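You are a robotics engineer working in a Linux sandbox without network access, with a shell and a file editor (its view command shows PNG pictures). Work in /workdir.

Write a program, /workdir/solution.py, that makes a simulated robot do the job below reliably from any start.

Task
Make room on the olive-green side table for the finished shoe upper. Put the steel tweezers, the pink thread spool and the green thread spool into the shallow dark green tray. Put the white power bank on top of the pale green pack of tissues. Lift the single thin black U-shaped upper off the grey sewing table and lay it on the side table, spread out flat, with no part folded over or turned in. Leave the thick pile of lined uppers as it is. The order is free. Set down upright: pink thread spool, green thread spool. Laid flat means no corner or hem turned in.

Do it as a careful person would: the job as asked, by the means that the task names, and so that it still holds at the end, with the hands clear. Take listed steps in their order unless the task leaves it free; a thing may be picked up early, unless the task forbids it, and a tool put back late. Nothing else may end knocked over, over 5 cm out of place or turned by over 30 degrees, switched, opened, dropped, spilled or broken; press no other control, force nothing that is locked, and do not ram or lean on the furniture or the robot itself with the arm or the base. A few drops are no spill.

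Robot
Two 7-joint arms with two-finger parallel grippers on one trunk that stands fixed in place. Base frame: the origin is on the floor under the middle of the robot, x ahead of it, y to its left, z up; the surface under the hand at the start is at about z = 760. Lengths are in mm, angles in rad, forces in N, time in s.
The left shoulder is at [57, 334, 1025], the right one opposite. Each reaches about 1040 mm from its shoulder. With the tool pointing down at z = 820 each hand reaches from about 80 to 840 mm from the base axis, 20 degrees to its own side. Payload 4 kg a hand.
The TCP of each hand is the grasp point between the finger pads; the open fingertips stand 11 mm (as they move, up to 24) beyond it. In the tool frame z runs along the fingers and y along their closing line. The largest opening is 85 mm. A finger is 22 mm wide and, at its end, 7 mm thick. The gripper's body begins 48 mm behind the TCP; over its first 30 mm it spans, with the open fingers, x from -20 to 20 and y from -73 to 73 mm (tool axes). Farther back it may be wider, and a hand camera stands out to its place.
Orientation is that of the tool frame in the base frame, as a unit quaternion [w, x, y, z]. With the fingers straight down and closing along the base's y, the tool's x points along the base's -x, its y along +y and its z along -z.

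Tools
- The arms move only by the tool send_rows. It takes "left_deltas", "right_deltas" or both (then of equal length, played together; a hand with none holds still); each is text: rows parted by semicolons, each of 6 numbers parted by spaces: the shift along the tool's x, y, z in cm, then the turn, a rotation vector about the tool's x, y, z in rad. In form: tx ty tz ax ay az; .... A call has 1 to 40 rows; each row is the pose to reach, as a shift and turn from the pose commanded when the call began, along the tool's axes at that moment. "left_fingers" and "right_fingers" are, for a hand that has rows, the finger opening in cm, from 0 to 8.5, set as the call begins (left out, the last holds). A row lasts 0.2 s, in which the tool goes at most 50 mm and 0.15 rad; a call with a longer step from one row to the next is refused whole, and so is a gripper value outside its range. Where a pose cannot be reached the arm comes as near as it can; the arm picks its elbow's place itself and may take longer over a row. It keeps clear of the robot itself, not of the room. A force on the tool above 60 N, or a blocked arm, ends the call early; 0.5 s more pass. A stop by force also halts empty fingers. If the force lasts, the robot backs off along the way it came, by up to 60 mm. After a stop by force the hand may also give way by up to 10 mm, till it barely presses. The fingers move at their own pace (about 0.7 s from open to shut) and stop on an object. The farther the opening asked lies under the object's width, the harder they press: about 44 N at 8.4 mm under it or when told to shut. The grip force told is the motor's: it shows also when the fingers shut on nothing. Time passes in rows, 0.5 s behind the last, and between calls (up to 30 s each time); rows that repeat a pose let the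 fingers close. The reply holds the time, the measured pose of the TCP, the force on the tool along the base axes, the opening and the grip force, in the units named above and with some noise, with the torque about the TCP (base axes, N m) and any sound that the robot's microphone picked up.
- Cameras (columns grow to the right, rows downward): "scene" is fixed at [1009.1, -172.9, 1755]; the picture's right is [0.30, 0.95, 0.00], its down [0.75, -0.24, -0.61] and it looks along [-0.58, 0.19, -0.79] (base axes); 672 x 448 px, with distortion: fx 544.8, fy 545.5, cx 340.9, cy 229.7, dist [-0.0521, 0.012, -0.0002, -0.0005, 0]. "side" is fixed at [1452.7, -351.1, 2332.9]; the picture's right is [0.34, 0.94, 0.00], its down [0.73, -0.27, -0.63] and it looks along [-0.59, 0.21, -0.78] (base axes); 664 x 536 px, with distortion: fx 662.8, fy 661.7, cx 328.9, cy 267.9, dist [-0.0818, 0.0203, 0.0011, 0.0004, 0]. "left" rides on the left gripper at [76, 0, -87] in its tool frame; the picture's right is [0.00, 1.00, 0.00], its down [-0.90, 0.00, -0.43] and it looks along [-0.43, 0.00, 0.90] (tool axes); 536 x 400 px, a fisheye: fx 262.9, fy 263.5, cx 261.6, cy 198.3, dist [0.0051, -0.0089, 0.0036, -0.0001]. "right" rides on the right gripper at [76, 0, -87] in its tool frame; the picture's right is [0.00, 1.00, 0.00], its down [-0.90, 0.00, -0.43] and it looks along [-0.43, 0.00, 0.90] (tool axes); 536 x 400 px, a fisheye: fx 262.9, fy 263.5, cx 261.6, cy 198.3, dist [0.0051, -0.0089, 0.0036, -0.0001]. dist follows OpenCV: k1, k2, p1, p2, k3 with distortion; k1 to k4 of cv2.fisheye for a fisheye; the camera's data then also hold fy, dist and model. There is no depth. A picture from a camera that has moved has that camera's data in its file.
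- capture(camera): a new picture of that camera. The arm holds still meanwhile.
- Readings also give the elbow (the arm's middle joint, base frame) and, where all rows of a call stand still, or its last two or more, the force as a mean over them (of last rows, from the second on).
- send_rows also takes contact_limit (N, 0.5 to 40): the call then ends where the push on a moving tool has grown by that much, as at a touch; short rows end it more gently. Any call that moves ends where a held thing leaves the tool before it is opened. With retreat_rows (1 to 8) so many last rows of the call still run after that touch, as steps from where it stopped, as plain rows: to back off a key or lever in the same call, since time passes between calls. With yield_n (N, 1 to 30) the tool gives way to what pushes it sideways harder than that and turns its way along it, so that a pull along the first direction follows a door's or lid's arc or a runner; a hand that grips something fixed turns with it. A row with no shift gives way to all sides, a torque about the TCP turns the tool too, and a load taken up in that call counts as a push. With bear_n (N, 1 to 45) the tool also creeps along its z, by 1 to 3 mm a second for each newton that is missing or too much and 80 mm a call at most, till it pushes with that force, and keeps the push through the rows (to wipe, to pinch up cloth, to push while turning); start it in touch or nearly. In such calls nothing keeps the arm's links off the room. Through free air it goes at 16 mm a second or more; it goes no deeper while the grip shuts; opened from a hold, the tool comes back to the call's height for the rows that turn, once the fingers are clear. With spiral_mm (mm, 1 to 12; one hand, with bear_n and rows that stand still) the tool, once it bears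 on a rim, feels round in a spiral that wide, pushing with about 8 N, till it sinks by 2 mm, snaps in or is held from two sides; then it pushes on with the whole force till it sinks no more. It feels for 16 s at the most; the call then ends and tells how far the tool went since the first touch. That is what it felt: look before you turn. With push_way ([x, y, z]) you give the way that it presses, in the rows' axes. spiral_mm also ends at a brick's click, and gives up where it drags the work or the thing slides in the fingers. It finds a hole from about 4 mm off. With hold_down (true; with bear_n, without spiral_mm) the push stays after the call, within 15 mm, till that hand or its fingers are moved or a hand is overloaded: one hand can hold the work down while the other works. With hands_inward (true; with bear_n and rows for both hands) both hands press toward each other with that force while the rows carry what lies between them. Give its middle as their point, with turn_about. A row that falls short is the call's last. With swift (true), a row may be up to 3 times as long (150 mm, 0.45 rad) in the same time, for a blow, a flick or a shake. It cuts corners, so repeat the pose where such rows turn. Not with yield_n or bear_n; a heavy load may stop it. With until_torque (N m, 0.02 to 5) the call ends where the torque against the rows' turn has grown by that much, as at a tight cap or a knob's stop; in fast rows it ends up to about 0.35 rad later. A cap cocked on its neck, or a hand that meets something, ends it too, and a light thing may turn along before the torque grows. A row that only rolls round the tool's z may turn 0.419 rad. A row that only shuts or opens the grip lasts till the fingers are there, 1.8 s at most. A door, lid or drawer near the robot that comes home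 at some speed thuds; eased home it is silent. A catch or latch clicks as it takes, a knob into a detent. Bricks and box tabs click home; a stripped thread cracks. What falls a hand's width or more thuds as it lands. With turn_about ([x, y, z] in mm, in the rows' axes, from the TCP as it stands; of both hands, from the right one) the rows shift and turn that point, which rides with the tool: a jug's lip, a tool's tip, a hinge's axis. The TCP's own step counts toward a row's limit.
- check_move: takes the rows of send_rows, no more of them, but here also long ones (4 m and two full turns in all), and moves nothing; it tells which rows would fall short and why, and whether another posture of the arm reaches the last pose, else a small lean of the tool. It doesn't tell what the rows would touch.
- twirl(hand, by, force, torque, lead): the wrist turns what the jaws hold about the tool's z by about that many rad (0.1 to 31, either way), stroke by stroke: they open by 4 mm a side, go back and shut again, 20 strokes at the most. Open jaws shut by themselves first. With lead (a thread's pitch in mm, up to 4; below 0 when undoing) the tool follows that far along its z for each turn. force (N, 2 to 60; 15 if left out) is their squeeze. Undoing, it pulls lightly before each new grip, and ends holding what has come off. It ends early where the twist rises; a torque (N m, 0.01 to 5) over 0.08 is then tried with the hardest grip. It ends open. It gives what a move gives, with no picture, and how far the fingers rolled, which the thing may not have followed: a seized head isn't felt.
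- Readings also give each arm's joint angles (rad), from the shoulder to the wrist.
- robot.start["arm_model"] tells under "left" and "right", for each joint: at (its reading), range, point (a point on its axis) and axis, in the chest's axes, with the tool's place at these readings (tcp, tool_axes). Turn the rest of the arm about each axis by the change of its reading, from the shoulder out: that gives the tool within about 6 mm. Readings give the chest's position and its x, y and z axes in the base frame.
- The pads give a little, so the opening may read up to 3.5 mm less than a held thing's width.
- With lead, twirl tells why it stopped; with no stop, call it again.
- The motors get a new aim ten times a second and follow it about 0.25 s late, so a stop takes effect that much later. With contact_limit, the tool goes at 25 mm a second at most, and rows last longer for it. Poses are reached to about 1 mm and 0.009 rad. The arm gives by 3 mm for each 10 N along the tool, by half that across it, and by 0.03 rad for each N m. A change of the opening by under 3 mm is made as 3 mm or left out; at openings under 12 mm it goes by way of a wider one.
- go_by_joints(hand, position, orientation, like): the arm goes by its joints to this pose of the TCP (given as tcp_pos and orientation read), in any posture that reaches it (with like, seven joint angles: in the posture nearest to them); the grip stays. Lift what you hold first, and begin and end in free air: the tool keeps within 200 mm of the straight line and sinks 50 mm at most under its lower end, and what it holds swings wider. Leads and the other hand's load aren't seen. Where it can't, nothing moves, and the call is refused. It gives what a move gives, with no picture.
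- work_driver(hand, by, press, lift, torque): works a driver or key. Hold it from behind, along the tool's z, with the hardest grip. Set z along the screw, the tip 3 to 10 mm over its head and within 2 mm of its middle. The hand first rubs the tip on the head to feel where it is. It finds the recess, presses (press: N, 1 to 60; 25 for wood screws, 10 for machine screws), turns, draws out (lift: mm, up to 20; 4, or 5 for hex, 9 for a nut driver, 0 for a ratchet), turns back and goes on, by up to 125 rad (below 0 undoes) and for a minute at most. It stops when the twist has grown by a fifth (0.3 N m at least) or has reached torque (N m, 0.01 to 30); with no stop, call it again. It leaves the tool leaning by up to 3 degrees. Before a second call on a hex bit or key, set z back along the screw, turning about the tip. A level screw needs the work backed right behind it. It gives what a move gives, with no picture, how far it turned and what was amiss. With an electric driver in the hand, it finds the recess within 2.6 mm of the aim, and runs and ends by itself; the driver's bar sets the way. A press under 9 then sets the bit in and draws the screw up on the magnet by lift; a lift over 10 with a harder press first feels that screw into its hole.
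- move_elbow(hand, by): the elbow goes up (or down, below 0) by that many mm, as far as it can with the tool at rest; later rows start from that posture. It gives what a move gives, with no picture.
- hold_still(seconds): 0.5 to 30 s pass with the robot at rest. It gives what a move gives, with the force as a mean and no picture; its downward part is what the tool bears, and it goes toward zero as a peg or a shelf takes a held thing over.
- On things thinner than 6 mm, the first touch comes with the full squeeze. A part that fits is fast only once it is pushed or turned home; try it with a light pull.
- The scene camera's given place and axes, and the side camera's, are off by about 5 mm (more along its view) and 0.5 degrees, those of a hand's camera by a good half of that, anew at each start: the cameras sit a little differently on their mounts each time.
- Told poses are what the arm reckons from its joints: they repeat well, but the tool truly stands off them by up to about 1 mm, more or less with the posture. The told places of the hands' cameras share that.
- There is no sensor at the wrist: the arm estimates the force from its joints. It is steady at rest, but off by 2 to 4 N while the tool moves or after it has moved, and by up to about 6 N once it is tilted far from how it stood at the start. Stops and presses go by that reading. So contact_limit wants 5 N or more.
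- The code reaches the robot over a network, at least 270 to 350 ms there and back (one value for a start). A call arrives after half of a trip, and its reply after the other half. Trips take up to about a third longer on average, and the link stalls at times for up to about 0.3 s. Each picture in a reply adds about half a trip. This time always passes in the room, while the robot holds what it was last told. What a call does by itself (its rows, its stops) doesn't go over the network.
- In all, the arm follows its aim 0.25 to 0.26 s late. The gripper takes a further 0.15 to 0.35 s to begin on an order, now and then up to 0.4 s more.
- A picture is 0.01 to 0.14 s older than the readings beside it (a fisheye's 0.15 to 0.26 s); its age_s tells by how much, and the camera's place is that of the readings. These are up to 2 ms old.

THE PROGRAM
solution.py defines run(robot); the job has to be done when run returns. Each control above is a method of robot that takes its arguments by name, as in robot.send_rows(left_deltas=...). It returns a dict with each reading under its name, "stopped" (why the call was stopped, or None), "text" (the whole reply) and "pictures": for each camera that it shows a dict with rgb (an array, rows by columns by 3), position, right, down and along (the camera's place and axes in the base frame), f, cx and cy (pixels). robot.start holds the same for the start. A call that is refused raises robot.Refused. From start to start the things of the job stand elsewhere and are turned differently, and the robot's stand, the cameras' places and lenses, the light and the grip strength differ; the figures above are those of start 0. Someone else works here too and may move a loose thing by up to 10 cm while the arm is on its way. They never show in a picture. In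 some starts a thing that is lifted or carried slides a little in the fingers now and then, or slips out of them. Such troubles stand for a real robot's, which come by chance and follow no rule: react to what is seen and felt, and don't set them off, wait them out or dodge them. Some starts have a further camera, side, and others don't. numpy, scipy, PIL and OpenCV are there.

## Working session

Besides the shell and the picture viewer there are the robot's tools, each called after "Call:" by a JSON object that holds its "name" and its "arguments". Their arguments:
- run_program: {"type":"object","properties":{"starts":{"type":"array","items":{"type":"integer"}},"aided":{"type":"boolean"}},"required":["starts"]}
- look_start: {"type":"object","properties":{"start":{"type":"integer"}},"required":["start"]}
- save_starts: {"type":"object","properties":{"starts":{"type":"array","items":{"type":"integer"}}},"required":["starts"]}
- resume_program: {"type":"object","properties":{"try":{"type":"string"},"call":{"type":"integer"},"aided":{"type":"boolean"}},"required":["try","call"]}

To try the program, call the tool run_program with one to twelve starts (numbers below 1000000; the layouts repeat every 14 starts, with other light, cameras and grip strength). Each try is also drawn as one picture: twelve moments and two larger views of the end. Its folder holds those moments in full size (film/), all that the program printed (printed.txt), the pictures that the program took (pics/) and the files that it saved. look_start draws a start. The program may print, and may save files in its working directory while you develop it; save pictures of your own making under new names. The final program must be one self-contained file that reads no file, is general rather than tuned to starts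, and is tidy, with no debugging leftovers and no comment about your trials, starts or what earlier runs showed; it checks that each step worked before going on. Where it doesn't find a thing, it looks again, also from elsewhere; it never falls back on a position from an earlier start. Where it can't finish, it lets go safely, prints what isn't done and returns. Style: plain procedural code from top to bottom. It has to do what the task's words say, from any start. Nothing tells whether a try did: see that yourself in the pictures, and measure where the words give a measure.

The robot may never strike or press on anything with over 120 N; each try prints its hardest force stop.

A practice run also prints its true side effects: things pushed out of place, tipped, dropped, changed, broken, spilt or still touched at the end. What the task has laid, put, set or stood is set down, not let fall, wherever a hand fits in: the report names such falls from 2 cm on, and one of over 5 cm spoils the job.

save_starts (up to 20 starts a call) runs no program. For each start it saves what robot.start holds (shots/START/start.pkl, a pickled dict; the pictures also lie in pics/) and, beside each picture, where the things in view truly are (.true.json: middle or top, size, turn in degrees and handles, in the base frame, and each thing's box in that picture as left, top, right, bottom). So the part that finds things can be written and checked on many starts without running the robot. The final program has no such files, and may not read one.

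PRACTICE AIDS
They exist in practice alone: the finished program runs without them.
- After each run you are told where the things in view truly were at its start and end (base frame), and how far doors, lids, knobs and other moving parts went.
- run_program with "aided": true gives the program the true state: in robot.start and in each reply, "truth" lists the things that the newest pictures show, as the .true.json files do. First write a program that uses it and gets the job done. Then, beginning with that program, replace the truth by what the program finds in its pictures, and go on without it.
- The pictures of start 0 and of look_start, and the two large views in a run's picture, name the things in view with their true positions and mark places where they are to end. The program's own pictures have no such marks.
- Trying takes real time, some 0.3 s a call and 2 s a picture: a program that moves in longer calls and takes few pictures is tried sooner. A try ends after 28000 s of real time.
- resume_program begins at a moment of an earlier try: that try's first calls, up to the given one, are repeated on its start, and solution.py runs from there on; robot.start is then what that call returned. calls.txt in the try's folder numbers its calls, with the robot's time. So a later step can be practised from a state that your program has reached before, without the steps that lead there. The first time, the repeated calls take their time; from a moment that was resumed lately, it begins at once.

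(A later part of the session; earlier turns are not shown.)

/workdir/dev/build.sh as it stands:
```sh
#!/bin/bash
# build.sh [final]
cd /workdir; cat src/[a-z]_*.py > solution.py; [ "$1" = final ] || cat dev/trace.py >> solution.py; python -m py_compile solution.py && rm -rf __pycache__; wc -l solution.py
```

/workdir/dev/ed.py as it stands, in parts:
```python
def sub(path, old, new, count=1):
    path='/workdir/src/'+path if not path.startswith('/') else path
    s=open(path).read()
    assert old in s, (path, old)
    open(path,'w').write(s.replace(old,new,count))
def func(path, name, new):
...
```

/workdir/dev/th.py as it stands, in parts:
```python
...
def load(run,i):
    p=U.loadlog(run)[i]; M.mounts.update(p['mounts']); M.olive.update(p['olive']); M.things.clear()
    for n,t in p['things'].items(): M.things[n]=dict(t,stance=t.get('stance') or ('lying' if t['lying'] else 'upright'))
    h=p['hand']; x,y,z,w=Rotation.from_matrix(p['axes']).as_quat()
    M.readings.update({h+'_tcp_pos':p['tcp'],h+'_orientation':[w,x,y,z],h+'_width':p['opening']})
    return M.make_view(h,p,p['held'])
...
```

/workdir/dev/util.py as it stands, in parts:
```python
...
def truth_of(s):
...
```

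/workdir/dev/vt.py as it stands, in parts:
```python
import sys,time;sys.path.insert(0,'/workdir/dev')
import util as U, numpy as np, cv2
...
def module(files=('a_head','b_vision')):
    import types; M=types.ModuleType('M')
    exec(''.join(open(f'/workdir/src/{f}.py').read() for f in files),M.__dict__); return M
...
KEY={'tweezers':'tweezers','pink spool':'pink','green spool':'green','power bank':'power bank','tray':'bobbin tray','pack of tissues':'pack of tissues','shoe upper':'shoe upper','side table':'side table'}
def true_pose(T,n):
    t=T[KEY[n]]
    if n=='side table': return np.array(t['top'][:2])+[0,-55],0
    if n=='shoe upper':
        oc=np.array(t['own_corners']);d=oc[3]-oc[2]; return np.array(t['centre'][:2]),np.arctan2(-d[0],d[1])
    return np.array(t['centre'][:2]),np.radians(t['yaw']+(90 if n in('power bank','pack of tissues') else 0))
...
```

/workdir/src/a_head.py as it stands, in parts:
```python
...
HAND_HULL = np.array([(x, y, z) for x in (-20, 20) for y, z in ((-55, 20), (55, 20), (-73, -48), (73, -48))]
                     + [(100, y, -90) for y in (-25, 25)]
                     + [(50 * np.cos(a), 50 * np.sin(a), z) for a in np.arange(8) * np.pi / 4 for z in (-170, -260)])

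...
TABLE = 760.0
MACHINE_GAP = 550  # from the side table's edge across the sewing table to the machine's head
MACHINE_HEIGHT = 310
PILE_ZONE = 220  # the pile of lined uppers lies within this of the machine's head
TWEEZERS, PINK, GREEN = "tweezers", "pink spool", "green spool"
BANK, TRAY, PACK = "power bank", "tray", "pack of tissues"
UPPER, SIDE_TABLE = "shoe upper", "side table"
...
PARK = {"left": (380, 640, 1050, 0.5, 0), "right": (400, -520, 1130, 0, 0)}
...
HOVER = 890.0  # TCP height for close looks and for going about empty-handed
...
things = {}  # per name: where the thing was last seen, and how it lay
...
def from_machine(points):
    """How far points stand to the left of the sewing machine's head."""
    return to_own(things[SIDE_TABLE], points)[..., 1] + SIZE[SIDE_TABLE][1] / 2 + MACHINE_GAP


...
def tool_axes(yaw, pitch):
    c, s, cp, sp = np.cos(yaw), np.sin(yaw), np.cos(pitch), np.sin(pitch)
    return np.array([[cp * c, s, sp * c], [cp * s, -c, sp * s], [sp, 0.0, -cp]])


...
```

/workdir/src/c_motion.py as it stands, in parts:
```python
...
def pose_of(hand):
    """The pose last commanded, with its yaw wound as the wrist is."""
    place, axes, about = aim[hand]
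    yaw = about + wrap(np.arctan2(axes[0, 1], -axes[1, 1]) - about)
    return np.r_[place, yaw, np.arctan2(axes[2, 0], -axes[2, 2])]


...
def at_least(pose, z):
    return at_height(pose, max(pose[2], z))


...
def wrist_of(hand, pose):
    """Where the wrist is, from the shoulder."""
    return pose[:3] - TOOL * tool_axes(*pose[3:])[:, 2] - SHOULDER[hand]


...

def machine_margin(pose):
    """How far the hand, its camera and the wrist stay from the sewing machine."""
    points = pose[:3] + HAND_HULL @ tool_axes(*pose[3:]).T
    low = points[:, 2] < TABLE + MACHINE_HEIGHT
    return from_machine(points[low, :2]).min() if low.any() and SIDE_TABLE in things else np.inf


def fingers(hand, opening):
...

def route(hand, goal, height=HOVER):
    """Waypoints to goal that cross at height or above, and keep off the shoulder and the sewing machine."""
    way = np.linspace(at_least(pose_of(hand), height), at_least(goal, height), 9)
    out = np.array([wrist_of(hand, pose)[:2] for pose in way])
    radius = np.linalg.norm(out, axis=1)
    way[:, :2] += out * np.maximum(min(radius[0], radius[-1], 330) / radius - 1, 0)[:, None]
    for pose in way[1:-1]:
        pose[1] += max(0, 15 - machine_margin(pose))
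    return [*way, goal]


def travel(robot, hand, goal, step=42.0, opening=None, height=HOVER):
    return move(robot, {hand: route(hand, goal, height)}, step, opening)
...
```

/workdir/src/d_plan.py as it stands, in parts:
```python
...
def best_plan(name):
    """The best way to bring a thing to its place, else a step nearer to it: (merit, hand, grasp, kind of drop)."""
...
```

```bash
cd /workdir; cat src/b_vision.py; cat dev/tp.py; cat dev/sm.sh; cat dev/trace.py; cat dev/ed.py
```

```text
# ---------------------------------------------------------------- seeing

def project(view, points):
    """Fisheye pixels of points in the base frame."""
    place = view["tcp"] + view["axes"] @ mounts.get(view["hand"], CAMERA_MOUNT)
    ray = (np.asarray(points, float) - place) @ np.array([view["right"], view["down"], view["along"]]).T
    radius = np.hypot(ray[..., 0], ray[..., 1]) + 1e-9
    angle = np.arctan2(radius, ray[..., 2])
    bent = angle * np.polyval(np.r_[view["dist"][3::-1], 1], np.minimum(angle, 1.5) ** 2) / radius
    pixels = ray[..., :2] * bent[..., None] * (view["f"], view["fy"]) + (view["cx"] - 0.5, view["cy"] - 0.5)
    return pixels.astype(np.float32)


def sample(image, pixels):
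    flat = pixels if pixels.ndim == 3 else pixels[None]
    values = cv2.remap(image, flat[..., 0], flat[..., 1], cv2.INTER_LINEAR)
    return values if pixels.ndim == 3 else values[0]


def lightness(view):
    return np.log(view["rgb"].mean(2) + 8).astype(np.float32)


def make_view(hand, picture, held=None):
    """A hand camera's picture, with a mask of where neither the hand nor what it holds is in the way."""
    tcp, axes = measured(hand)
    view = dict(picture, hand=hand, tcp=tcp, axes=axes, opening=readings[hand + "_width"])
    rows, columns = np.indices(view["rgb"].shape[:2])
    clear = (np.hypot(columns - view["cx"], rows - view["cy"]) < view["f"]) & (rows < view["cy"] + 0.28 * view["f"])
    view["clear"] = clear.astype(np.float32)
    half, tip = view["opening"] / 2, tip_length(view["opening"])
    finger = [(half - 3, tip + 3), (half + 11, tip + 3), (half - 3, -30), (half + 20, -30)]
    blocks = [[(x, side * y, z) for x in (-14, 14) for y, z in finger] for side in (-1, 1)]
    if held is not None:
        blocks.append(held)
    for block in blocks:
        hull = cv2.convexHull(np.round(project(view, tcp + np.array(block) @ axes.T)).astype(np.int32))
        cv2.fillConvexPoly(view["clear"], hull, 0)
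    return view


def seat_camera(hand, views):
    """Finds the camera's true seat from the outline of the open fingers."""
    brightest = np.max([lightness(view) for view in views], axis=0)
    view = views[-1]
    half, tip = view["opening"] / 2, tip_length(view["opening"])
    corners = np.array([(11, half + 7, tip - 9), (11, half + 7, tip), (11, half, tip),
                        (-11, half, tip), (-11, half, tip - 25)])
    share = np.linspace(0.15, 0.85, 7)[:, None]
    edge = np.concatenate([a + share * (b - a) for a, b in zip(corners, corners[1:])])
    onward = np.repeat(np.diff(corners, axis=0), len(share), axis=0) * 0.01
    points = view["tcp"] + np.vstack([edge, edge * (1, -1, 1)]) @ view["axes"].T
    onward = np.vstack([onward, -onward * (1, -1, 1)]) @ view["axes"].T
    mounts[hand] = CAMERA_MOUNT
    for step, count, gap in ((1.0, 10, 2.5), (0.25, 5, 1.2)):
        shifts = (np.indices([2 * count + 1] * 3).reshape(3, -1).T - count) * step
        moved = points[None] - (shifts @ view["axes"].T)[:, None]
        pixels = project(view, moved)
        tangent = project(view, moved + onward) - pixels
        outward = tangent[..., ::-1] * np.float32([-1, 1]) / np.linalg.norm(tangent, axis=2, keepdims=True)
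        outside = sample(brightest, pixels + (gap - BLEED) * outward)
        inside = sample(brightest, pixels - (gap + BLEED) * outward)
        mounts[hand] = mounts[hand] + shifts[np.argmax(np.tanh(outside - inside).sum(1))]


def balance_colours(hand, views):
    """Takes the prevailing colour at table height ahead of the left shoulder, the side table's, as the reference."""
    patch = lattice(300, 160, 10) + (490, 210)
    colours = []
    for view in views:
        pixels = project(view, np.c_[patch, np.full(len(patch), TABLE)])
        colours.append(sample(view["rgb"], pixels)[sample(view["clear"], pixels) > 0.9])
    olive[hand] = np.log(np.median(np.vstack(colours), axis=0) + 8).astype(np.float32)


def top_view(view, grid, height):
    """The view on a level grid, and each cell's weight.

    A cell holds lightness, red-green and green-blue against the side table, then the highest and the lowest channel.
    """
    points = np.dstack([grid, np.full(grid.shape[:2], height)])
    pixels = project(view, points)
    rgb = sample(cv2.GaussianBlur(view["rgb"].astype(np.float32), (0, 0), 0.6), pixels)
    logs = np.log(rgb + 8) - olive[view["hand"]]
    tone = np.dstack([logs.mean(2), logs[..., 0] - logs[..., 1], logs[..., 1] - logs[..., 2],
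                      rgb.max(2) / 255, rgb.min(2) / 255])
    distance = np.linalg.norm(points - view["tcp"] - view["axes"] @ CAMERA_MOUNT, axis=2)
    return tone, ((sample(view["clear"], pixels) > 0.99) * (300 / distance) ** 3).astype(np.float32)


def ramp(value, no, yes):
    return np.clip((value - no) / (yes - no), 0, 1) * 2 - 1


def colour_cue(name, tone, cell):
    """From -1 to 1: how much each cell looks like the named material."""
    light, red, yellow, highest, lowest = np.moveaxis(cv2.GaussianBlur(tone, (0, 0), 0.8), 2, 0)
    green = yellow - red
    if name == "hole":
        return ramp(cv2.dilate(light, np.ones([int(10 / cell) | 1] * 2)) - light, 0.1, 0.35)
    if name.startswith("by "):
        nearby = cv2.getStructuringElement(cv2.MORPH_ELLIPSE, [int(30 / cell) | 1] * 2)
        return np.maximum(cv2.dilate(colour_cue(name[3:], tone, cell), nearby), -0.2)
    if name == "white":
        neutral = np.minimum(ramp(green, 0.02, -0.03), ramp(red + yellow, -0.16, -0.11))
        return np.minimum(ramp(light, -0.12, 0.04), np.maximum(neutral, ramp(lowest, 0.92, 0.96)))
    if name == "pale green":
        washed_out = np.minimum(ramp(highest, 0.95, 0.99), 0.3)
        return np.minimum(ramp(light, -0.5, -0.3), np.maximum(ramp(green, -0.005, 0.045), washed_out))
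    limits = {"olive": [(abs(red), 0.06, 0.03), (abs(yellow), 0.09, 0.05), (light, -0.7, -0.5)],
              "teal": [(red, -0.06, -0.11), (light, 0.15, 0.0), (light, -1.05, -0.85), (yellow, 0.15, 0.05)],
              "dark": [(light, -0.25, -0.55)],
              "black": [(light, -0.55, -0.85), (green, 0.4, 0.2)],
              "wood": [(red, 0.03, 0.11), (yellow, 0.04, 0.14)],
              "pink": [(red, 0.1, 0.28), (yellow, 0.05, -0.05)],
              "green": [(green, 0.2, 0.55), (red, 0.0, -0.15)]}[name]
    return np.min([ramp(*limit) for limit in limits], axis=0)


def streak(tone, cell, normal, offset):
    """The mean colour along a short line that lies offset from each cell, across the normal."""
    span = (np.arange(2 * int(14 / cell) + 1) - int(14 / cell)) * cell
    across, lengthwise = np.moveaxis(turned(np.dstack(np.meshgrid(span, span, indexing="ij")), -normal), 2, 0)
    kernel = np.exp(-((across - offset) / max(1.6, 0.8 * cell)) ** 2 - (lengthwise / 5) ** 2)
    return cv2.filter2D(tone[..., :3] * np.float32([1, 2, 2]), -1, (kernel / kernel.sum()).astype(np.float32))


def line_cue(name, tone, cell, normal):
    """From -1 to 1: how much each cell lies on an edge, a narrow bar or a lone bar on plain ground."""
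    gap = {"edge": max(1.8, cell), "bar": 7, "lone bar": 10}[name]
    one, other = streak(tone, cell, normal, gap), streak(tone, cell, normal, -gap)
    if name == "edge":
        strength = np.linalg.norm(one - other, axis=2)
    else:
        middle = streak(tone, cell, normal, 0)
        one, other = middle - one, middle - other
        strength = np.minimum(np.linalg.norm(one, axis=2), np.linalg.norm(other, axis=2))
        if name == "bar":
            strength = np.minimum(strength, np.sqrt(np.maximum((one * other).sum(2), 0)))
        else:
            strength = np.maximum(strength - 0.7 * np.linalg.norm(one - other, axis=2), 0)
    return np.minimum(2.4 * strength / (strength + 0.06) - 1, 1)


def ring(name, offset, step):
    """Points and normals on a thing's rectangular outline, grown by offset."""
    length, width, _ = SIZE[name]
    return along_outline(rectangle(length + 2 * offset, width + 2 * offset), step)


def lengthwise(points):
    """Points on lines along a thing's length, with their normals."""
    return points, np.full(len(points), np.pi / 2)


def template(name, stance=UPRIGHT):
    """What a thing looks like from above, as parts of (cue, height, points, normals, weight)."""
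    length, width, height = SIZE[name]
    if name in SPOOLS:
        flange, thread = ("white", "pink") if name == PINK else ("wood", "green")
        if stance == LYING:
            ends = np.vstack([lattice(0, 16, 8) + (end, 0) for end in (-20, 20)])
            flanks = np.vstack([lattice(28, 0, 7) + (0, side) for side in (-12.5, 12.5)])
            return [(thread, 22, lattice(24, 12, 6), None, 0.45),
                    (flange, 22, ends, None, 0.15),
                    (thread, 16, along_outline(rectangle(54, 42), 12)[0], None, -0.2),
                    ("edge", 14, *lengthwise(flanks), 0.2)]
        return [(flange, height, circle(9, 12), None, 0.33),
                ("hole", height, circle(1, 3), None, 0.2 if stance == UPRIGHT else -0.2),
                ("edge", height, *along_outline(circle(14.2), 5.6), 0.27),
                ("by " + thread, 16, circle(1, 3), None, 0.2)]
    if name == TWEEZERS:
        beyond = np.array([(-77, 0), (-71, 0), (-65, 0), (65, 0), (71, 0), (77, 0)])
        return [("bar", 4, *lengthwise(lattice(116, 0, 4)), 0.5),
                ("bar", 4, *lengthwise(beyond), -0.2),
                ("lone bar", 4, *lengthwise(lattice(100, 0, 10)), 0.18),
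                ("black", 4, lattice(90, 22, 11), None, -0.12)]
    if name == UPPER:
        points, normals = along_outline(UPPER_OUTLINE, 18)
        body = np.array([(u, v * (u + 330) / 330) for u, v in lattice(180, 130, 45) if u < -40 or abs(v) > 50])
        return [("black", height, points - 5 * heading(normals).T, None, 0.4),
                ("black", height, points + 5 * heading(normals).T, None, -0.4),
                ("black", height, body, None, 0.2)]
    if name == SIDE_TABLE:
        return [("olive", 0, ring(name, -12, 25)[0], None, 0.45),
                ("olive", 0, ring(name, 12, 25)[0], None, -0.35),
                ("black", 0, lattice(500, 0, 25) - (0, width / 2 + 10), None, 0.2)]
    inside = lattice(length - 24, width - 24, width / 5)
    if name == TRAY:
        return [("edge", height - 2, *ring(name, 0, 9), 0.38),
                ("teal", 3, inside, None, 0.22),
                ("dark", height - 2, ring(name, -3, 9)[0], None, 0.22),
                ("dark", height - 2, ring(name, 4, 9)[0], None, -0.18)]
    colour, face = ("pale green", ring(name, -9, 12)[0]) if name == PACK else ("white", inside)
    return [("edge", height - 2, *ring(name, 0, 8), 0.45),
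            (colour, height, face, None, 0.35),
            (colour, height, ring(name, 10, 12)[0], None, -0.2)]


def blend(tops, shape, cell, cue, turn):
    """One cue merged over several top views, and the cells that any of them shows; turn is in sixteenths of pi."""
    total, weights = np.zeros((2, *shape), np.float32)
    for tone, weight in tops:
        value = colour_cue(cue, tone, cell) if turn is None else line_cue(cue, tone, cell, turn * np.pi / 16)
        total += weight * value
        weights += weight
    return total / (weights + 1e-6), weights > 0


def probes(parts, yaw, cell):
    """A turned template point by point: ((height, cue, turn), the offset in cells, weight)."""
    listed = []
    for cue, height, points, normals, weight in parts:
        for k, offset in enumerate(np.round(turned(points, yaw) / cell).astype(int)):
            turn = None if normals is None else int(np.round((normals[k] + yaw) / np.pi * 16)) % 16
            listed.append(((height, cue, turn), offset, weight / len(points)))
    return listed


def match(parts, views, centre, extent, yaws, cell, floor, barred=None):
    """Tries the template at every cell and yaw; gives the best fit, its score and how much of it was in view."""
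    rim = int(np.ceil(max(np.hypot(*part[2].T).max() for part in parts) / cell)) + 1
    half = np.ceil(np.broadcast_to(extent, 2) / cell).astype(int)
    axes = [centre[i] + np.arange(-half[i] - rim, half[i] + rim + 1) * cell for i in (0, 1)]
    grid = np.dstack(np.meshgrid(*axes, indexing="ij"))
    places = grid[rim:-rim, rim:-rim]
    rows, columns = places.shape[:2]
    excluded = barred(places) if barred else np.zeros((rows, columns), bool)
    tops, layers = {}, {}
    for height in {part[1] for part in parts}:
        tops[height] = [top for top in (top_view(view, grid, floor + height) for view in views) if top[1].any()]
    best = (-np.inf, 0.0, (0, 0))
    for yaw in yaws:
        score = np.zeros((rows, columns), np.float32)
        for key, offset, weight in probes(parts, yaw, cell):
            if key not in layers:
                layers[key] = blend(tops[key[0]], grid.shape[:2], cell, *key[1:])
            i, j = offset + rim
            score += weight * layers[key][0][i:i + rows, j:j + columns]
        score[excluded] = -9
        score = cv2.GaussianBlur(score, (0, 0), 0.6)
        peak = np.unravel_index(np.argmax(score), score.shape)
        if score[peak] > best[0]:
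            best = (score[peak], yaw, peak)
    score, yaw, peak = best
    seen = sum(abs(weight) * layers[key][1][tuple(offset + rim + peak)]
               for key, offset, weight in probes(parts, yaw, cell))
    return {"xy": places[peak], "yaw": yaw, "score": float(score / max(seen, 0.45)), "seen": seen}


def find(name, views, centre, extent, floor=TABLE, barred=None):
    """The best fit of a thing within extent of centre, searched coarsely and then finely."""
    cell = {UPPER: 5.0, SIDE_TABLE: 8.0, PACK: 3.0}.get(name, 2.5)
    step = min(0.2, 3.2 * cell / max(SIZE[name]))
    fits = []
    for stance in (UPRIGHT, LYING, INVERTED) if name in SPOOLS else (UPRIGHT,):
        yaws = np.arange(0, 2 * np.pi if name == UPPER else np.pi, step)
        near = np.linspace(-step, step, 9)
        if name == SIDE_TABLE:
            yaws = np.arange(-6, 7) * step
        if name in SPOOLS and stance != LYING:
            yaws = near = np.zeros(1)
        parts = template(name, stance)
        fit = match(parts, views, centre, extent, yaws, cell, floor, barred)
        if fit["score"] > 0:
            fit = match(parts, views, fit["xy"], 2 * cell, fit["yaw"] + near, cell / 2.5, floor)
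        fits.append(dict(fit, name=name, stance=stance, floor=floor))
    return max(fits, key=lambda fit: fit["score"] + 0.05 * (fit["stance"] == UPRIGHT))


def barred_for(name, points):
    """Which points can't be a thing's middle at table height: off the tables, ruled out, or on a look-alike."""
    barred = ~on_tables(points)
    for place in ruled_out.get(name, []):
        barred |= np.linalg.norm(points - place, axis=-1) <= 30
    if name == UPPER:
        barred |= from_machine(points) <= PILE_ZONE
    if name == TWEEZERS:
        barred |= np.abs(from_machine(points) - MACHINE_GAP + 10) <= 14  # the slit between the tables
    if name == TWEEZERS and TRAY in things:
        barred |= np.abs(outside_by(things[TRAY], points) + 2) <= 7
    if name in LOOSE and PACK in things:
        barred |= outside_by(things[PACK], points) <= (12 if name == TWEEZERS else 0)
    return barred


def off_pack(points):
    return outside_by(things[PACK], points) >= 0


def spot(name, views, centre, extent, lenience=0.0):
    """A thing's pose if the views show it near centre, at a place where it can lie; else None."""
    groups = [[view] for view in views] if name in LOOSE else [views]
    fits = [find(name, group, centre, extent, TABLE, lambda points: barred_for(name, points)) for group in groups]
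    pack_near = PACK in things and (np.abs(things[PACK]["xy"] - centre) < np.add(extent, 60)).all()
    if pack_near and name in (BANK, PINK, GREEN):
        fits += [find(name, group, things[PACK]["xy"], 95, TABLE + SIZE[PACK][2], off_pack) for group in groups]
    fit = max(fits, key=lambda fit: fit["score"] * min(fit["seen"] / 0.9, 1))
    if name == BANK and fit["floor"] > TABLE:
        lenience += 0.15  # white on pale green stands out less
    if fit["score"] > LEAST_SCORE[name] - lenience and fit["seen"] > (0.25 if name in (TRAY, PACK) else 0.7):
        return fit
    return None


def top_end(view, spool):
    """The way a lying spool's top points, if the view shows one of its ends: only the top has a hole. Else None."""
    camera = view["tcp"] + view["axes"] @ CAMERA_MOUNT - np.r_[spool["xy"], spool["floor"]]
    along = camera[:2] @ heading(spool["yaw"])
    if abs(along) < 21 + 0.33 * np.linalg.norm(camera):
        return None
    facing = spool["yaw"] + np.pi * (along < 0)
    middles = spool["xy"] + turned(lattice(14, 8, 0.5) + (21, 0), facing)
    middles = np.c_[middles, np.full(len(middles), spool["floor"] + 15)]
    disc = np.vstack([(0, 0), circle(8, 40)])
    points = middles[:, None] + np.c_[disc[:, :1] * heading(facing + np.pi / 2), disc[:, 1]]
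    light = sample(lightness(view), project(view, points))
    has_hole = (light[:, 1:].min(1) - light[:, 0]).max() >= 0.3
    return facing if has_hole else facing + np.pi


def black_patch(view, centre):
    """The points round centre that show black cloth, how deep in it each lies, and which are the main patch's core."""
    grid = centre + lattice(720, 720, 3).reshape(241, 241, 2)
    tone, weight = top_view(view, grid, TABLE + SIZE[UPPER][2])
    black = (colour_cue("black", tone, 3) > 0) & (weight > 0) & on_tables(grid) & (from_machine(grid) > PILE_ZONE)
    depth = 3 * cv2.distanceTransform(black.astype(np.uint8), cv2.DIST_L2, 5)
    labels = cv2.connectedComponents((depth > 18).astype(np.uint8))[1]
    largest = 1 + np.argmax(np.bincount(labels.ravel(), minlength=2)[1:])
    return grid[black], depth[black], labels[black] == largest


def find_toe(view, centre):
    """The upper's pose going by its toe alone, if that lies open; else None."""
    parts = [(cue, height, points[points[:, 0] < -10], None, weight)
             for cue, height, points, _, weight in template(UPPER)]
    fit = match(parts, [view], centre, 180, np.arange(0, 2 * np.pi, 0.07), 4.0, TABLE)
    return fit if fit["score"] > 0.8 else None
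from vt import *
M=module(('a_head','b_vision','c_motion','d_plan','e_job'))
seen=set()
for s in range(60):
    st=U.load(s);T=U.truth_of(s);M.things.clear()
    try:
        for n in KEY:
            xy,yaw=true_pose(T,n);M.things[n]=dict(name=n,xy=np.array(xy,float)+((14,5) if n=='side table' else 0),yaw=yaw,stance='upright',floor=760.)
    except KeyError as e: print(s,'no',e);continue
    k=tuple(M.things['tray']['xy'])+tuple(M.things['tweezers']['xy'])
    if k in seen: continue
    seen.add(k)
    M.pose_of=lambda h:np.array(M.PARK[h],float)
    t=time.time();o=[]
    for n in M.LOOSE:
        p=M.best_plan(n)
        o.append('%s %s'%(n[:4],'NONE' if p is None else '%3.0f %s %+.1f %s'%(p[0],p[1][0],p[2][4],p[3].__name__[:4])))

    print(s,' | '.join(o),'t=%.1f'%(time.time()-t))
#!/bin/bash
# sm.sh RUN : short summary of traced runs
for d in /workdir/runs/$1_start*; do echo "== $(basename $d) $(tail -1 $d/printed.txt | cut -c1-80)"; grep -E "!!|-> None|NONE|take.*False|lower.*left.*xx|LYING|INVERTED|examine|lose|search|half|righting|pinch_up.*False" $d/out.txt | grep -v "lay_down\|top_end" | cut -c1-${2:-170} | head -${3:-14}; done


# ======== development tracing (not part of the final program)
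import pickle, time, functools
np.set_printoptions(suppress=True, linewidth=220, precision=2)
_log, _out, _truth, _views, _joints = [], None, [], [], []
def _say(*a):
    global _out
    if _out is None: _out = open('out.txt', 'w', buffering=1)
    print('%6.1f' % readings.get('time', 0), *a, file=_out)
def _fmt(v):
    if isinstance(v, dict) and 'xy' in v: return '<%s %.0f,%.0f yaw %.0f%s%s s%.2f v%.2f>' % (v['name'][:6], *v['xy'], np.degrees(v['yaw']), ('' if v['stance'] == UPRIGHT else ' ' + v['stance'].upper()), ' hi' * (v['floor'] > 765), v.get('score', 0), v.get('seen', 0))
    if isinstance(v, np.ndarray): return '[' + ' '.join(('%.0f' if abs(x) > 7 else '%.2f') % x for x in v.ravel()[:7]) + ']'
    if isinstance(v, (float, np.floating)): return '%.1f' % v
    if isinstance(v, (tuple, list)): return '(' + ' '.join(map(_fmt, v)) + ')'
    if callable(v): return getattr(v, '__name__', '?')
    if isinstance(v, dict): return 'view' if 'rgb' in v else '{..}'
    return str(v) if isinstance(v, (str, int, bool, np.bool_, type(None))) else ''
def _trace(name, args=True, state=False):
    if name not in globals(): return
    f = globals()[name]
    @functools.wraps(f)
    def g(*a, **k):
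        r = f(*a, **k)
        h = next((x for x in a if isinstance(x, str) and x in HANDS), None)
        _say(name, *([_fmt(x) for x in a if not (isinstance(x, list) and x and isinstance(x[0], dict))] if args else [a[0]]), '->', _fmt(r),
             *(['| z %.1f w %.1f F' % (readings[h + '_tcp_pos'][2], readings[h + '_width']), readings[h + '_contact_force']] if state and h else []))
        return r
    globals()[name] = g
_look = look
def look(robot, hand, held=None):
    r = robot.capture(camera=hand); v = make_view(hand, r['pictures'][hand], held); v['truth'] = r.get('truth'); _truth[:] = r.get('truth') or []
    q = {k: x for k, x in v.items() if k != 'clear'}
    q.update(rgb=cv2.imencode('.png', v['rgb'])[1], held=held, time=readings['time'], things={n: dict(t) for n, t in things.items()}, mounts=dict(mounts), olive=dict(olive))
    _views[:] = [v]; _log.append(q); pickle.dump(_log, open('log.pkl', 'wb'))
    _say('look#%d' % (len(_log) - 1), hand, _fmt(pose_of(hand)))
    return v
_send = send
def send(robot, rows, opening=None, **o):
    r = _send(robot, rows, opening, **o)
    for h, p in rows.items():
        _joints.append(readings[h + '_joint angles'])
        e = np.linalg.norm(measured(h)[0] - p[-1][:3]) * (len(p) != 5 or 'reach' in readings['text'])
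        if (r and not ('contact_limit' in o and 'touch' in r.lower() + 'touch' and 'left' not in r.lower().replace('left hand', '').replace('left arm', ''))) or (e > 4 and not r and 'bear_n' not in o):
            _say('!! send', h, 'err %.0f' % e, _fmt(p[-1]), 'w', readings[h + '_width'], r, readings[h + '_joint angles'], '|', ' '.join(l for l in readings['text'].split('\n') if not l.startswith(('left_', 'right_', 'time', 'chest', 'truth')))[:260] if not r else '')
    return r
_KEY = {TWEEZERS: 'tweezers', PINK: 'thread spool', GREEN: 'thread spool', BANK: 'power bank', TRAY: 'bobbin tray', PACK: 'pack of tissues', UPPER: 'shoe upper'}
_spot = spot
def spot(name, views, centre, extent, lenience=0.0):
    f = _spot(name, views, centre, extent, 9)
    ok = f and f['score'] > LEAST_SCORE[name] - lenience - 0.15 * (name == BANK and f['floor'] > TABLE)
    ts = [t for v in views for t in (v.get('truth') or []) if t['name'] == _KEY[name]]
    t = min(ts, key=lambda t: np.linalg.norm(np.array(t['centre'][:2]) - (f['xy'] if f else centre)), default=None)
    e = '' if t is None else 'true %s' % t['centre'] if not ok else 'err %+.0f %+.0f' % tuple(f['xy'] - t['centre'][:2])
    if t and name == UPPER: e += ' open %s top %s' % (t['lies_open'], t['top_z'])
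    if t and t.get('tilt', 0) > 3: e += ' tilt %s' % t['tilt']
    if lenience >= 0 or (ok and t and np.linalg.norm(f['xy'] - t['centre'][:2]) > 6): _say('  spot', '' if ok else 'NONE ' + name, _fmt(f), e)
    return f if ok else None
for _n in ('straighten', 'approach', 'search', 'lose', 'pinch_plan', 'top_end'): _trace(_n)
for _n in ('drag', 'take', 'carry', 'lower', 'pinch_up', 'lay_down'): _trace(_n, state=True)
_examine = examine_upper
def examine_upper(robot):
    r = _examine(robot); t = next((t for t in _truth if t['name'] == 'shoe upper'), None)
    if r:
        u = things[UPPER]; v = _views[-1]; pts = black_patch(v, u['xy'])[0]
        gap = cKDTree(pts).query(to_base(u, along_outline(UPPER_OUTLINE, 4)[0]))[0].max()
        _say('examine', _fmt(u), 'flat', u['flat'], 'gap %.0f' % gap, 'toe', u['toe'] and '%.2f' % u['toe']['score'], t and 'true %s open %s top %s' % (t['centre'], t['lies_open'], t['top_z']))
    return r
_run = run
def run(robot):
    try:
        _run(robot)
    finally:
        _say('joints', np.min(_joints, 0), np.max(_joints, 0))
        _say('end cpu %.0f' % time.process_time(), *[_fmt(t) for t in things.values()])
def sub(path, old, new, count=1):
    path='/workdir/src/'+path if not path.startswith('/') else path
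    s=open(path).read()
    assert old in s, (path, old)
    open(path,'w').write(s.replace(old,new,count))
def func(path, name, new):
    import re
    path='/workdir/src/'+path
    s=open(path).read()
    m=re.search(r'^def %s\(.*?(?=\n\n\n|\Z)'%name, s, re.S|re.M)
    assert m, name
    tail=s[m.end():]
    open(path,'w').write(s[:m.start()]+new.strip('\n')+(tail if tail else '\n'))
```

```bash
cd /workdir; cp -r src dev/src_bak6; cd dev; python tp.py > /tmp/tp_before.txt 2>&1; cat > /tmp/e1.py <<'EOF'
import sys; sys.path.insert(0,'/workdir/dev')
from ed import *
sub('a_head.py','''                     + [(100, y, -90) for y in (-25, 25)]
''','''                     + [(100, y, -90) for y in (-25, 25)] + [(80, y, -150) for y in (-45, 45)]
''')
sub('a_head.py','''MACHINE_HEIGHT = 310
''','''MACHINE_HEIGHT = 310
MACHINE_CLEARANCE = 20
''')
func('c_motion.py','machine_margin','''
def machine_margin(pose):
    """By how much the hand, its camera and the wrist keep more than the clearance from the sewing machine."""
    points = pose[:3] + HAND_HULL @ tool_axes(*pose[3:]).T
    low = points[:, 2] < TABLE + MACHINE_HEIGHT
    return from_machine(points[low, :2]).min() - MACHINE_CLEARANCE if low.any() and SIDE_TABLE in things else np.inf
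''')
func('c_motion.py','route','''
def route(hand, goal, height=HOVER):
    """Waypoints to goal that cross at height or above, and keep off the shoulder and the sewing machine."""
    way = np.linspace(at_least(pose_of(hand), height), at_least(goal, height), 9)
    out = np.array([wrist_of(hand, pose)[:2] for pose in way])
    radius = np.linalg.norm(out, axis=1)
    way[:, :2] += out * np.maximum(min(radius[0], radius[-1], 330) / radius - 1, 0)[:, None]
    way = np.vstack([way, goal])
    for pose in way[1:]:
        pose[1] += max(0, -machine_margin(pose))
    return way
''')
EOF
python /tmp/e1.py; python tp.py > /tmp/tp_after.txt 2>&1; paste -d'\n' /tmp/tp_before.txt /tmp/tp_after.txt
```

```text
0 twee  37 l +0.2 fina | pink  49 r -0.2 fina | gree  51 r +0.0 fina | powe  54 r +0.0 fina t=0.4
0 twee  37 l +0.2 fina | pink  49 r -0.2 fina | gree  51 r +0.0 fina | powe  49 r +0.0 fina t=0.7
1 twee  55 l +0.0 fina | pink  42 l -0.2 fina | gree  56 l +0.0 fina | powe  47 r +0.0 fina t=0.3
1 twee  55 l +0.0 fina | pink  42 l -0.2 fina | gree  56 l +0.0 fina | powe  37 r +0.0 fina t=0.6
2 twee  47 l +0.2 fina | pink  50 l +0.2 fina | gree  56 l +0.0 fina | powe  54 l +0.0 half t=0.4
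2 twee  47 l +0.2 fina | pink  50 l +0.2 fina | gree  56 l +0.0 fina | powe  54 l +0.0 half t=0.6
3 twee  57 r +0.0 fina | pink  58 l +0.0 fina | gree  58 l +0.0 fina | powe  42 l +0.0 fina t=0.3
3 twee  57 r +0.0 fina | pink  58 l +0.0 fina | gree  58 l +0.0 fina | powe  42 l +0.0 fina t=0.4
4 twee  30 l -0.4 fina | pink  53 r +0.0 fina | gree  52 l +0.0 fina | powe  50 r +0.0 fina t=0.4
4 twee  30 l -0.4 fina | pink  53 r +0.0 fina | gree  52 l +0.0 fina | powe  43 r +0.0 fina t=0.5
5 twee  56 r +0.0 fina | pink  45 l +0.2 fina | gree  49 l +0.2 fina | powe  31 l +0.0 half t=0.3
5 twee  56 r +0.0 fina | pink  45 l +0.2 fina | gree  49 l +0.2 fina | powe  31 l +0.0 half t=0.2
6 twee  55 r +0.0 fina | pink  58 l +0.0 fina | gree  50 l +0.0 fina | powe  45 r +0.0 fina t=0.3
6 twee  55 r +0.0 fina | pink  58 l +0.0 fina | gree  50 l +0.0 fina | powe  40 r +0.0 fina t=0.2
7 twee  55 l +0.0 fina | pink  57 l +0.0 fina | gree  58 l +0.0 fina | powe  55 r +0.0 fina t=0.3
7 twee  55 l +0.0 fina | pink  57 l +0.0 fina | gree  58 l +0.0 fina | powe  55 r +0.0 fina t=0.3
8 twee  54 l +0.0 fina | pink  57 l +0.0 fina | gree  58 l +0.0 fina | powe  41 r +0.0 fina t=0.3
8 twee  54 l +0.0 fina | pink  57 l +0.0 fina | gree  58 l +0.0 fina | powe  34 r +0.0 fina t=0.2
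9 twee  50 r +0.0 fina | pink  37 r +0.4 fina | gree  54 r +0.0 fina | powe  41 r +0.0 fina t=0.3
9 twee  50 r +0.0 fina | pink  36 r +0.4 fina | gree  54 r +0.0 fina | powe  31 r -0.2 fina t=0.3
10 twee  49 l +0.0 fina | pink  58 l +0.0 fina | gree  58 l +0.0 fina | powe  45 l +0.2 fina t=0.2
10 twee  49 l +0.0 fina | pink  58 l +0.0 fina | gree  58 l +0.0 fina | powe  45 l +0.2 fina t=0.2
11 twee  55 r +0.0 fina | pink  57 l +0.0 fina | gree  57 l +0.0 fina | powe  56 r +0.0 fina t=0.3
11 twee  55 r +0.0 fina | pink  57 l +0.0 fina | gree  57 l +0.0 fina | powe  56 r +0.0 fina t=0.3
12 twee  54 r +0.0 fina | pink  46 l +0.2 fina | gree  49 l +0.0 fina | powe  48 r +0.0 fina t=0.2
12 twee  54 r +0.0 fina | pink  46 l +0.2 fina | gree  49 l +0.0 fina | powe  43 r +0.0 fina t=0.2
13 twee  54 r +0.0 fina | pink  57 l +0.0 fina | gree  57 l +0.0 fina | powe  54 r +0.0 fina t=0.2
13 twee  54 r +0.0 fina | pink  57 l +0.0 fina | gree  57 l +0.0 fina | powe  54 r +0.0 fina t=0.4
```

```bash
cd /workdir/dev; cat > tp2.py <<'EOF'
from vt import *
np.set_printoptions(suppress=True,precision=2)
M=module(('a_head','b_vision','c_motion','d_plan','e_job'))
for s in (0,1,4,6,8,9,11,12):
    st=U.load(s);T=U.truth_of(s);M.things.clear()
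    for n in KEY:
        xy,yaw=true_pose(T,n);M.things[n]=dict(name=n,xy=np.array(xy,float)+((14,5) if n=='side table' else 0),yaw=yaw,stance='upright',floor=760.)
    M.pose_of=lambda h:np.array(M.PARK[h],float)
    P=M.things[M.PACK]
    print(s,'pack',P['xy'],'yaw %.2f'%P['yaw'],'from machine %.0f'%M.from_machine(P['xy']), 'tray %.0f'%M.from_machine(M.things[M.TRAY]['xy']))
    for dy in (0,-10,-20,-30,-40):
        xy0=P['xy'].copy();P['xy']=xy0+(0,dy)
        p=M.best_plan(M.BANK)
        d=p and p[3](M.BANK,p[1],p[2][4])
        print('   ',dy,p and (p[1],p[3].__name__),d and d[1],d and '%.0f'%M.machine_margin(d[1]))
        P['xy']=xy0
EOF
python tp2.py; ls ../runs/026_start51
```

```text
0 pack [ 370. -450.] yaw 0.00 from machine 95 tray 265
    0 ('right', 'final_drop') [ 370.   -450.    805.98    0.      0.  ] 2
    -10 ('right', 'final_drop') [ 370.   -450.    805.98    0.      0.  ] 2
    -20 ('right', 'final_drop') [ 370.   -470.    805.98    1.57    0.  ] 5
    -30 ('right', 'final_drop') [ 370.   -480.    807.79    1.57   -0.2 ] 21
    -40 ('right', 'final_drop') [ 370.   -490.    807.79    1.57   -0.2 ] 11
1 pack [ 325. -517.] yaw 3.18 from machine 78 tray 424
    0 ('right', 'final_drop') [ 325.   -517.    805.98    1.61    0.  ] 8
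    -10 ('right', 'final_drop') [ 325.   -527.    807.79    1.61   -0.2 ] 23
    -20 ('right', 'final_drop') [ 325.   -537.    807.79    1.61   -0.2 ] 13
    -30 ('right', 'final_drop') [ 325.   -547.    807.79    1.61   -0.2 ] 3
    -40 ('right', 'final_drop') [ 324.65 -547.01  807.79    1.61   -0.2 ] 3
4 pack [ 486. -508.] yaw 0.26 from machine 87 tray 289
    0 ('right', 'final_drop') [ 483.41 -498.34  805.98    0.26    0.  ] 1
    -10 ('right', 'final_drop') [ 486.   -518.    805.98    1.83    0.  ] 9
    -20 ('right', 'final_drop') [ 483.41 -518.34  805.98    1.83    0.  ] 8
    -30 ('right', 'final_drop') [ 493.07 -525.75  805.98    1.83    0.  ] 1
    -40 ('right', 'final_drop') [ 493.07 -535.75  807.79    1.83   -0.2 ] 2
6 pack [ 264. -517.] yaw 1.40 from machine 78 tray 460
    0 ('right', 'final_drop') [ 264.   -517.    805.98    1.4     0.  ] 9
    -10 ('right', 'final_drop') [ 265.74 -517.15  805.98    1.4     0.  ] 9
    -20 ('right', 'final_drop') [ 264.   -537.    807.79    1.4    -0.2 ] 5
    -30 ('right', 'final_drop') [ 265.74 -537.15  807.79    1.4    -0.2 ] 5
    -40 ('left', 'halfway_drop') [484.    60.   781.98   0.3    0.  ] 559
8 pack [ 484. -455.] yaw 3.56 from machine 90 tray 465
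    0 ('right', 'final_drop') [ 479.93 -445.86  805.98    0.42    0.  ] 4
    -10 ('right', 'final_drop') [ 484.   -465.    805.98    1.99    0.  ] 12
    -20 ('right', 'final_drop') [ 484.   -475.    805.98    1.99    0.  ] 2
    -30 ('right', 'final_drop') [ 479.93 -475.86  805.98    1.99    0.  ] 1
    -40 ('left', 'halfway_drop') [424.   110.   781.98   0.3    0.  ] 559
9 pack [ 411. -526.] yaw 0.00 from machine 69 tray 235
    0 ('right', 'final_drop') [ 411.   -526.    807.79    1.57   -0.2 ] 25
    -10 ('right', 'final_drop') [ 411.   -536.    807.79    1.57   -0.2 ] 15
    -20 ('right', 'final_drop') [ 411.   -546.    807.79    1.57   -0.2 ] 5
    -30 ('right', 'final_drop') [ 411.   -546.    807.79    1.57   -0.2 ] 5
    -40 ('left', 'halfway_drop') [404.   100.   781.98   0.3    0.  ] 599
11 pack [ 398. -397.] yaw 3.63 from machine 148 tray 349
    0 ('right', 'final_drop') [ 398.   -397.    805.98    0.49    0.  ] 54
    -10 ('right', 'final_drop') [ 398.   -407.    805.98    0.49    0.  ] 44
    -20 ('right', 'final_drop') [ 398.   -417.    805.98    0.49    0.  ] 34
    -30 ('right', 'final_drop') [ 398.   -427.    805.98    0.49    0.  ] 24
    -40 ('right', 'final_drop') [ 398.   -437.    805.98    0.49    0.  ] 14
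12 pack [ 396. -437.] yaw 0.03 from machine 108 tray 246
    0 ('right', 'final_drop') [ 396.   -437.    805.98    0.03    0.  ] 14
    -10 ('right', 'final_drop') [ 396.   -447.    805.98    0.03    0.  ] 4
    -20 ('right', 'final_drop') [ 395.65 -447.01  805.98    0.03    0.  ] 4
    -30 ('right', 'final_drop') [ 396.   -467.    805.98    1.61    0.  ] 8
    -40 ('right', 'final_drop') [ 395.65 -467.01  805.98    1.61    0.  ] 8
calls.txt
film
film.png
log.pkl
out.txt
pics
printed.txt
solution.py
```

```bash
cd /workdir/dev; cat > mv.py <<'EOF'
import pickle,glob,numpy as np,sys
for d in sorted(glob.glob('../runs/*/log.pkl')):
    try: L=pickle.load(open(d,'rb'))
    except Exception: continue
    if not isinstance(L,list) or not L or not isinstance(L[0],dict) or not L[0].get('truth'): continue
    last={};out=[]
    for v in L:
        for t in v.get('truth') or []:
            n=t['name']
            if n in ('bobbin tray','pack of tissues','power bank','tweezers','shoe upper'):
                c=np.array(t['centre'])
                if n in last and 12<np.linalg.norm(c[:2]-last[n][:2])<115 and (n in('bobbin tray','pack of tissues') or (last[n][1]>0 and c[1]>0 and n!='shoe upper') or (n=='shoe upper' and c[1]<0)):
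                    out.append('%s %s->%s t%.0f'%(n,last[n][:2].astype(int),c[:2].astype(int),v.get('time',0)))
                last[n]=c
    if out: print(d.split('/')[2],out[:3])
EOF
python mv.py 2>&1 | cut -c1-220 | head -50; ls ../runs | wc -l
```

```text
009_start0 ['shoe upper [ 574 -116]->[560 -95] t198']
009_start1 ['tweezers [407 301]->[311 305] t51']
009_start2 ['power bank [383 118]->[428 185] t185']
017_start61 ['power bank [407 436]->[398 322] t106', 'power bank [398 322]->[388 238] t216']
018_start3 ['bobbin tray [304 -99]->[258 -26] t313', 'bobbin tray [258 -26]->[268 -15] t391']
018_start6 ['bobbin tray [ 305 -135]->[ 293 -106] t341']
019_start11 ['shoe upper [ 674 -117]->[ 590 -100] t510', 'bobbin tray [ 417 -193]->[ 393 -221] t569']
019_start2 ['shoe upper [674 -67]->[585 -51] t632']
019_start7 ['tweezers [508 417]->[569 345] t63', 'shoe upper [674 -67]->[596 -57] t510']
022_start87 ['bobbin tray [304 -99]->[294 -55] t214']
022_start91 ['pack of tissues [ 520 -297]->[ 504 -275] t112', 'pack of tissues [ 504 -275]->[ 513 -283] t132', 'pack of tissues [ 513 -282]->[ 500 -261] t192']
022_start95 ['power bank [350 196]->[436 184] t62']
023_start84 ['bobbin tray [ 310 -280]->[ 309 -265] t76', 'bobbin tray [ 309 -265]->[ 309 -251] t98']
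024_start83 ['pack of tissues [ 374 -411]->[ 471 -375] t78', 'bobbin tray [ 348 -214]->[ 338 -185] t99', 'pack of tissues [ 471 -375]->[ 477 -345] t99']
024_start84 ['bobbin tray [ 310 -280]->[ 307 -264] t76', 'bobbin tray [ 307 -264]->[ 304 -238] t98']
024_start95 ['power bank [350 196]->[382 229] t65', 'bobbin tray [ 408 -196]->[ 438 -181] t139', 'bobbin tray [ 438 -181]->[ 496 -177] t161']
025_start83 ['bobbin tray [ 347 -208]->[ 345 -193] t123']
025_start84 ['bobbin tray [ 309 -273]->[ 307 -242] t98']
025_start95 ['bobbin tray [ 408 -196]->[ 410 -184] t74']
80
```

```bash
cd /workdir; dev/build.sh
```

```text
1410 solution.py
```

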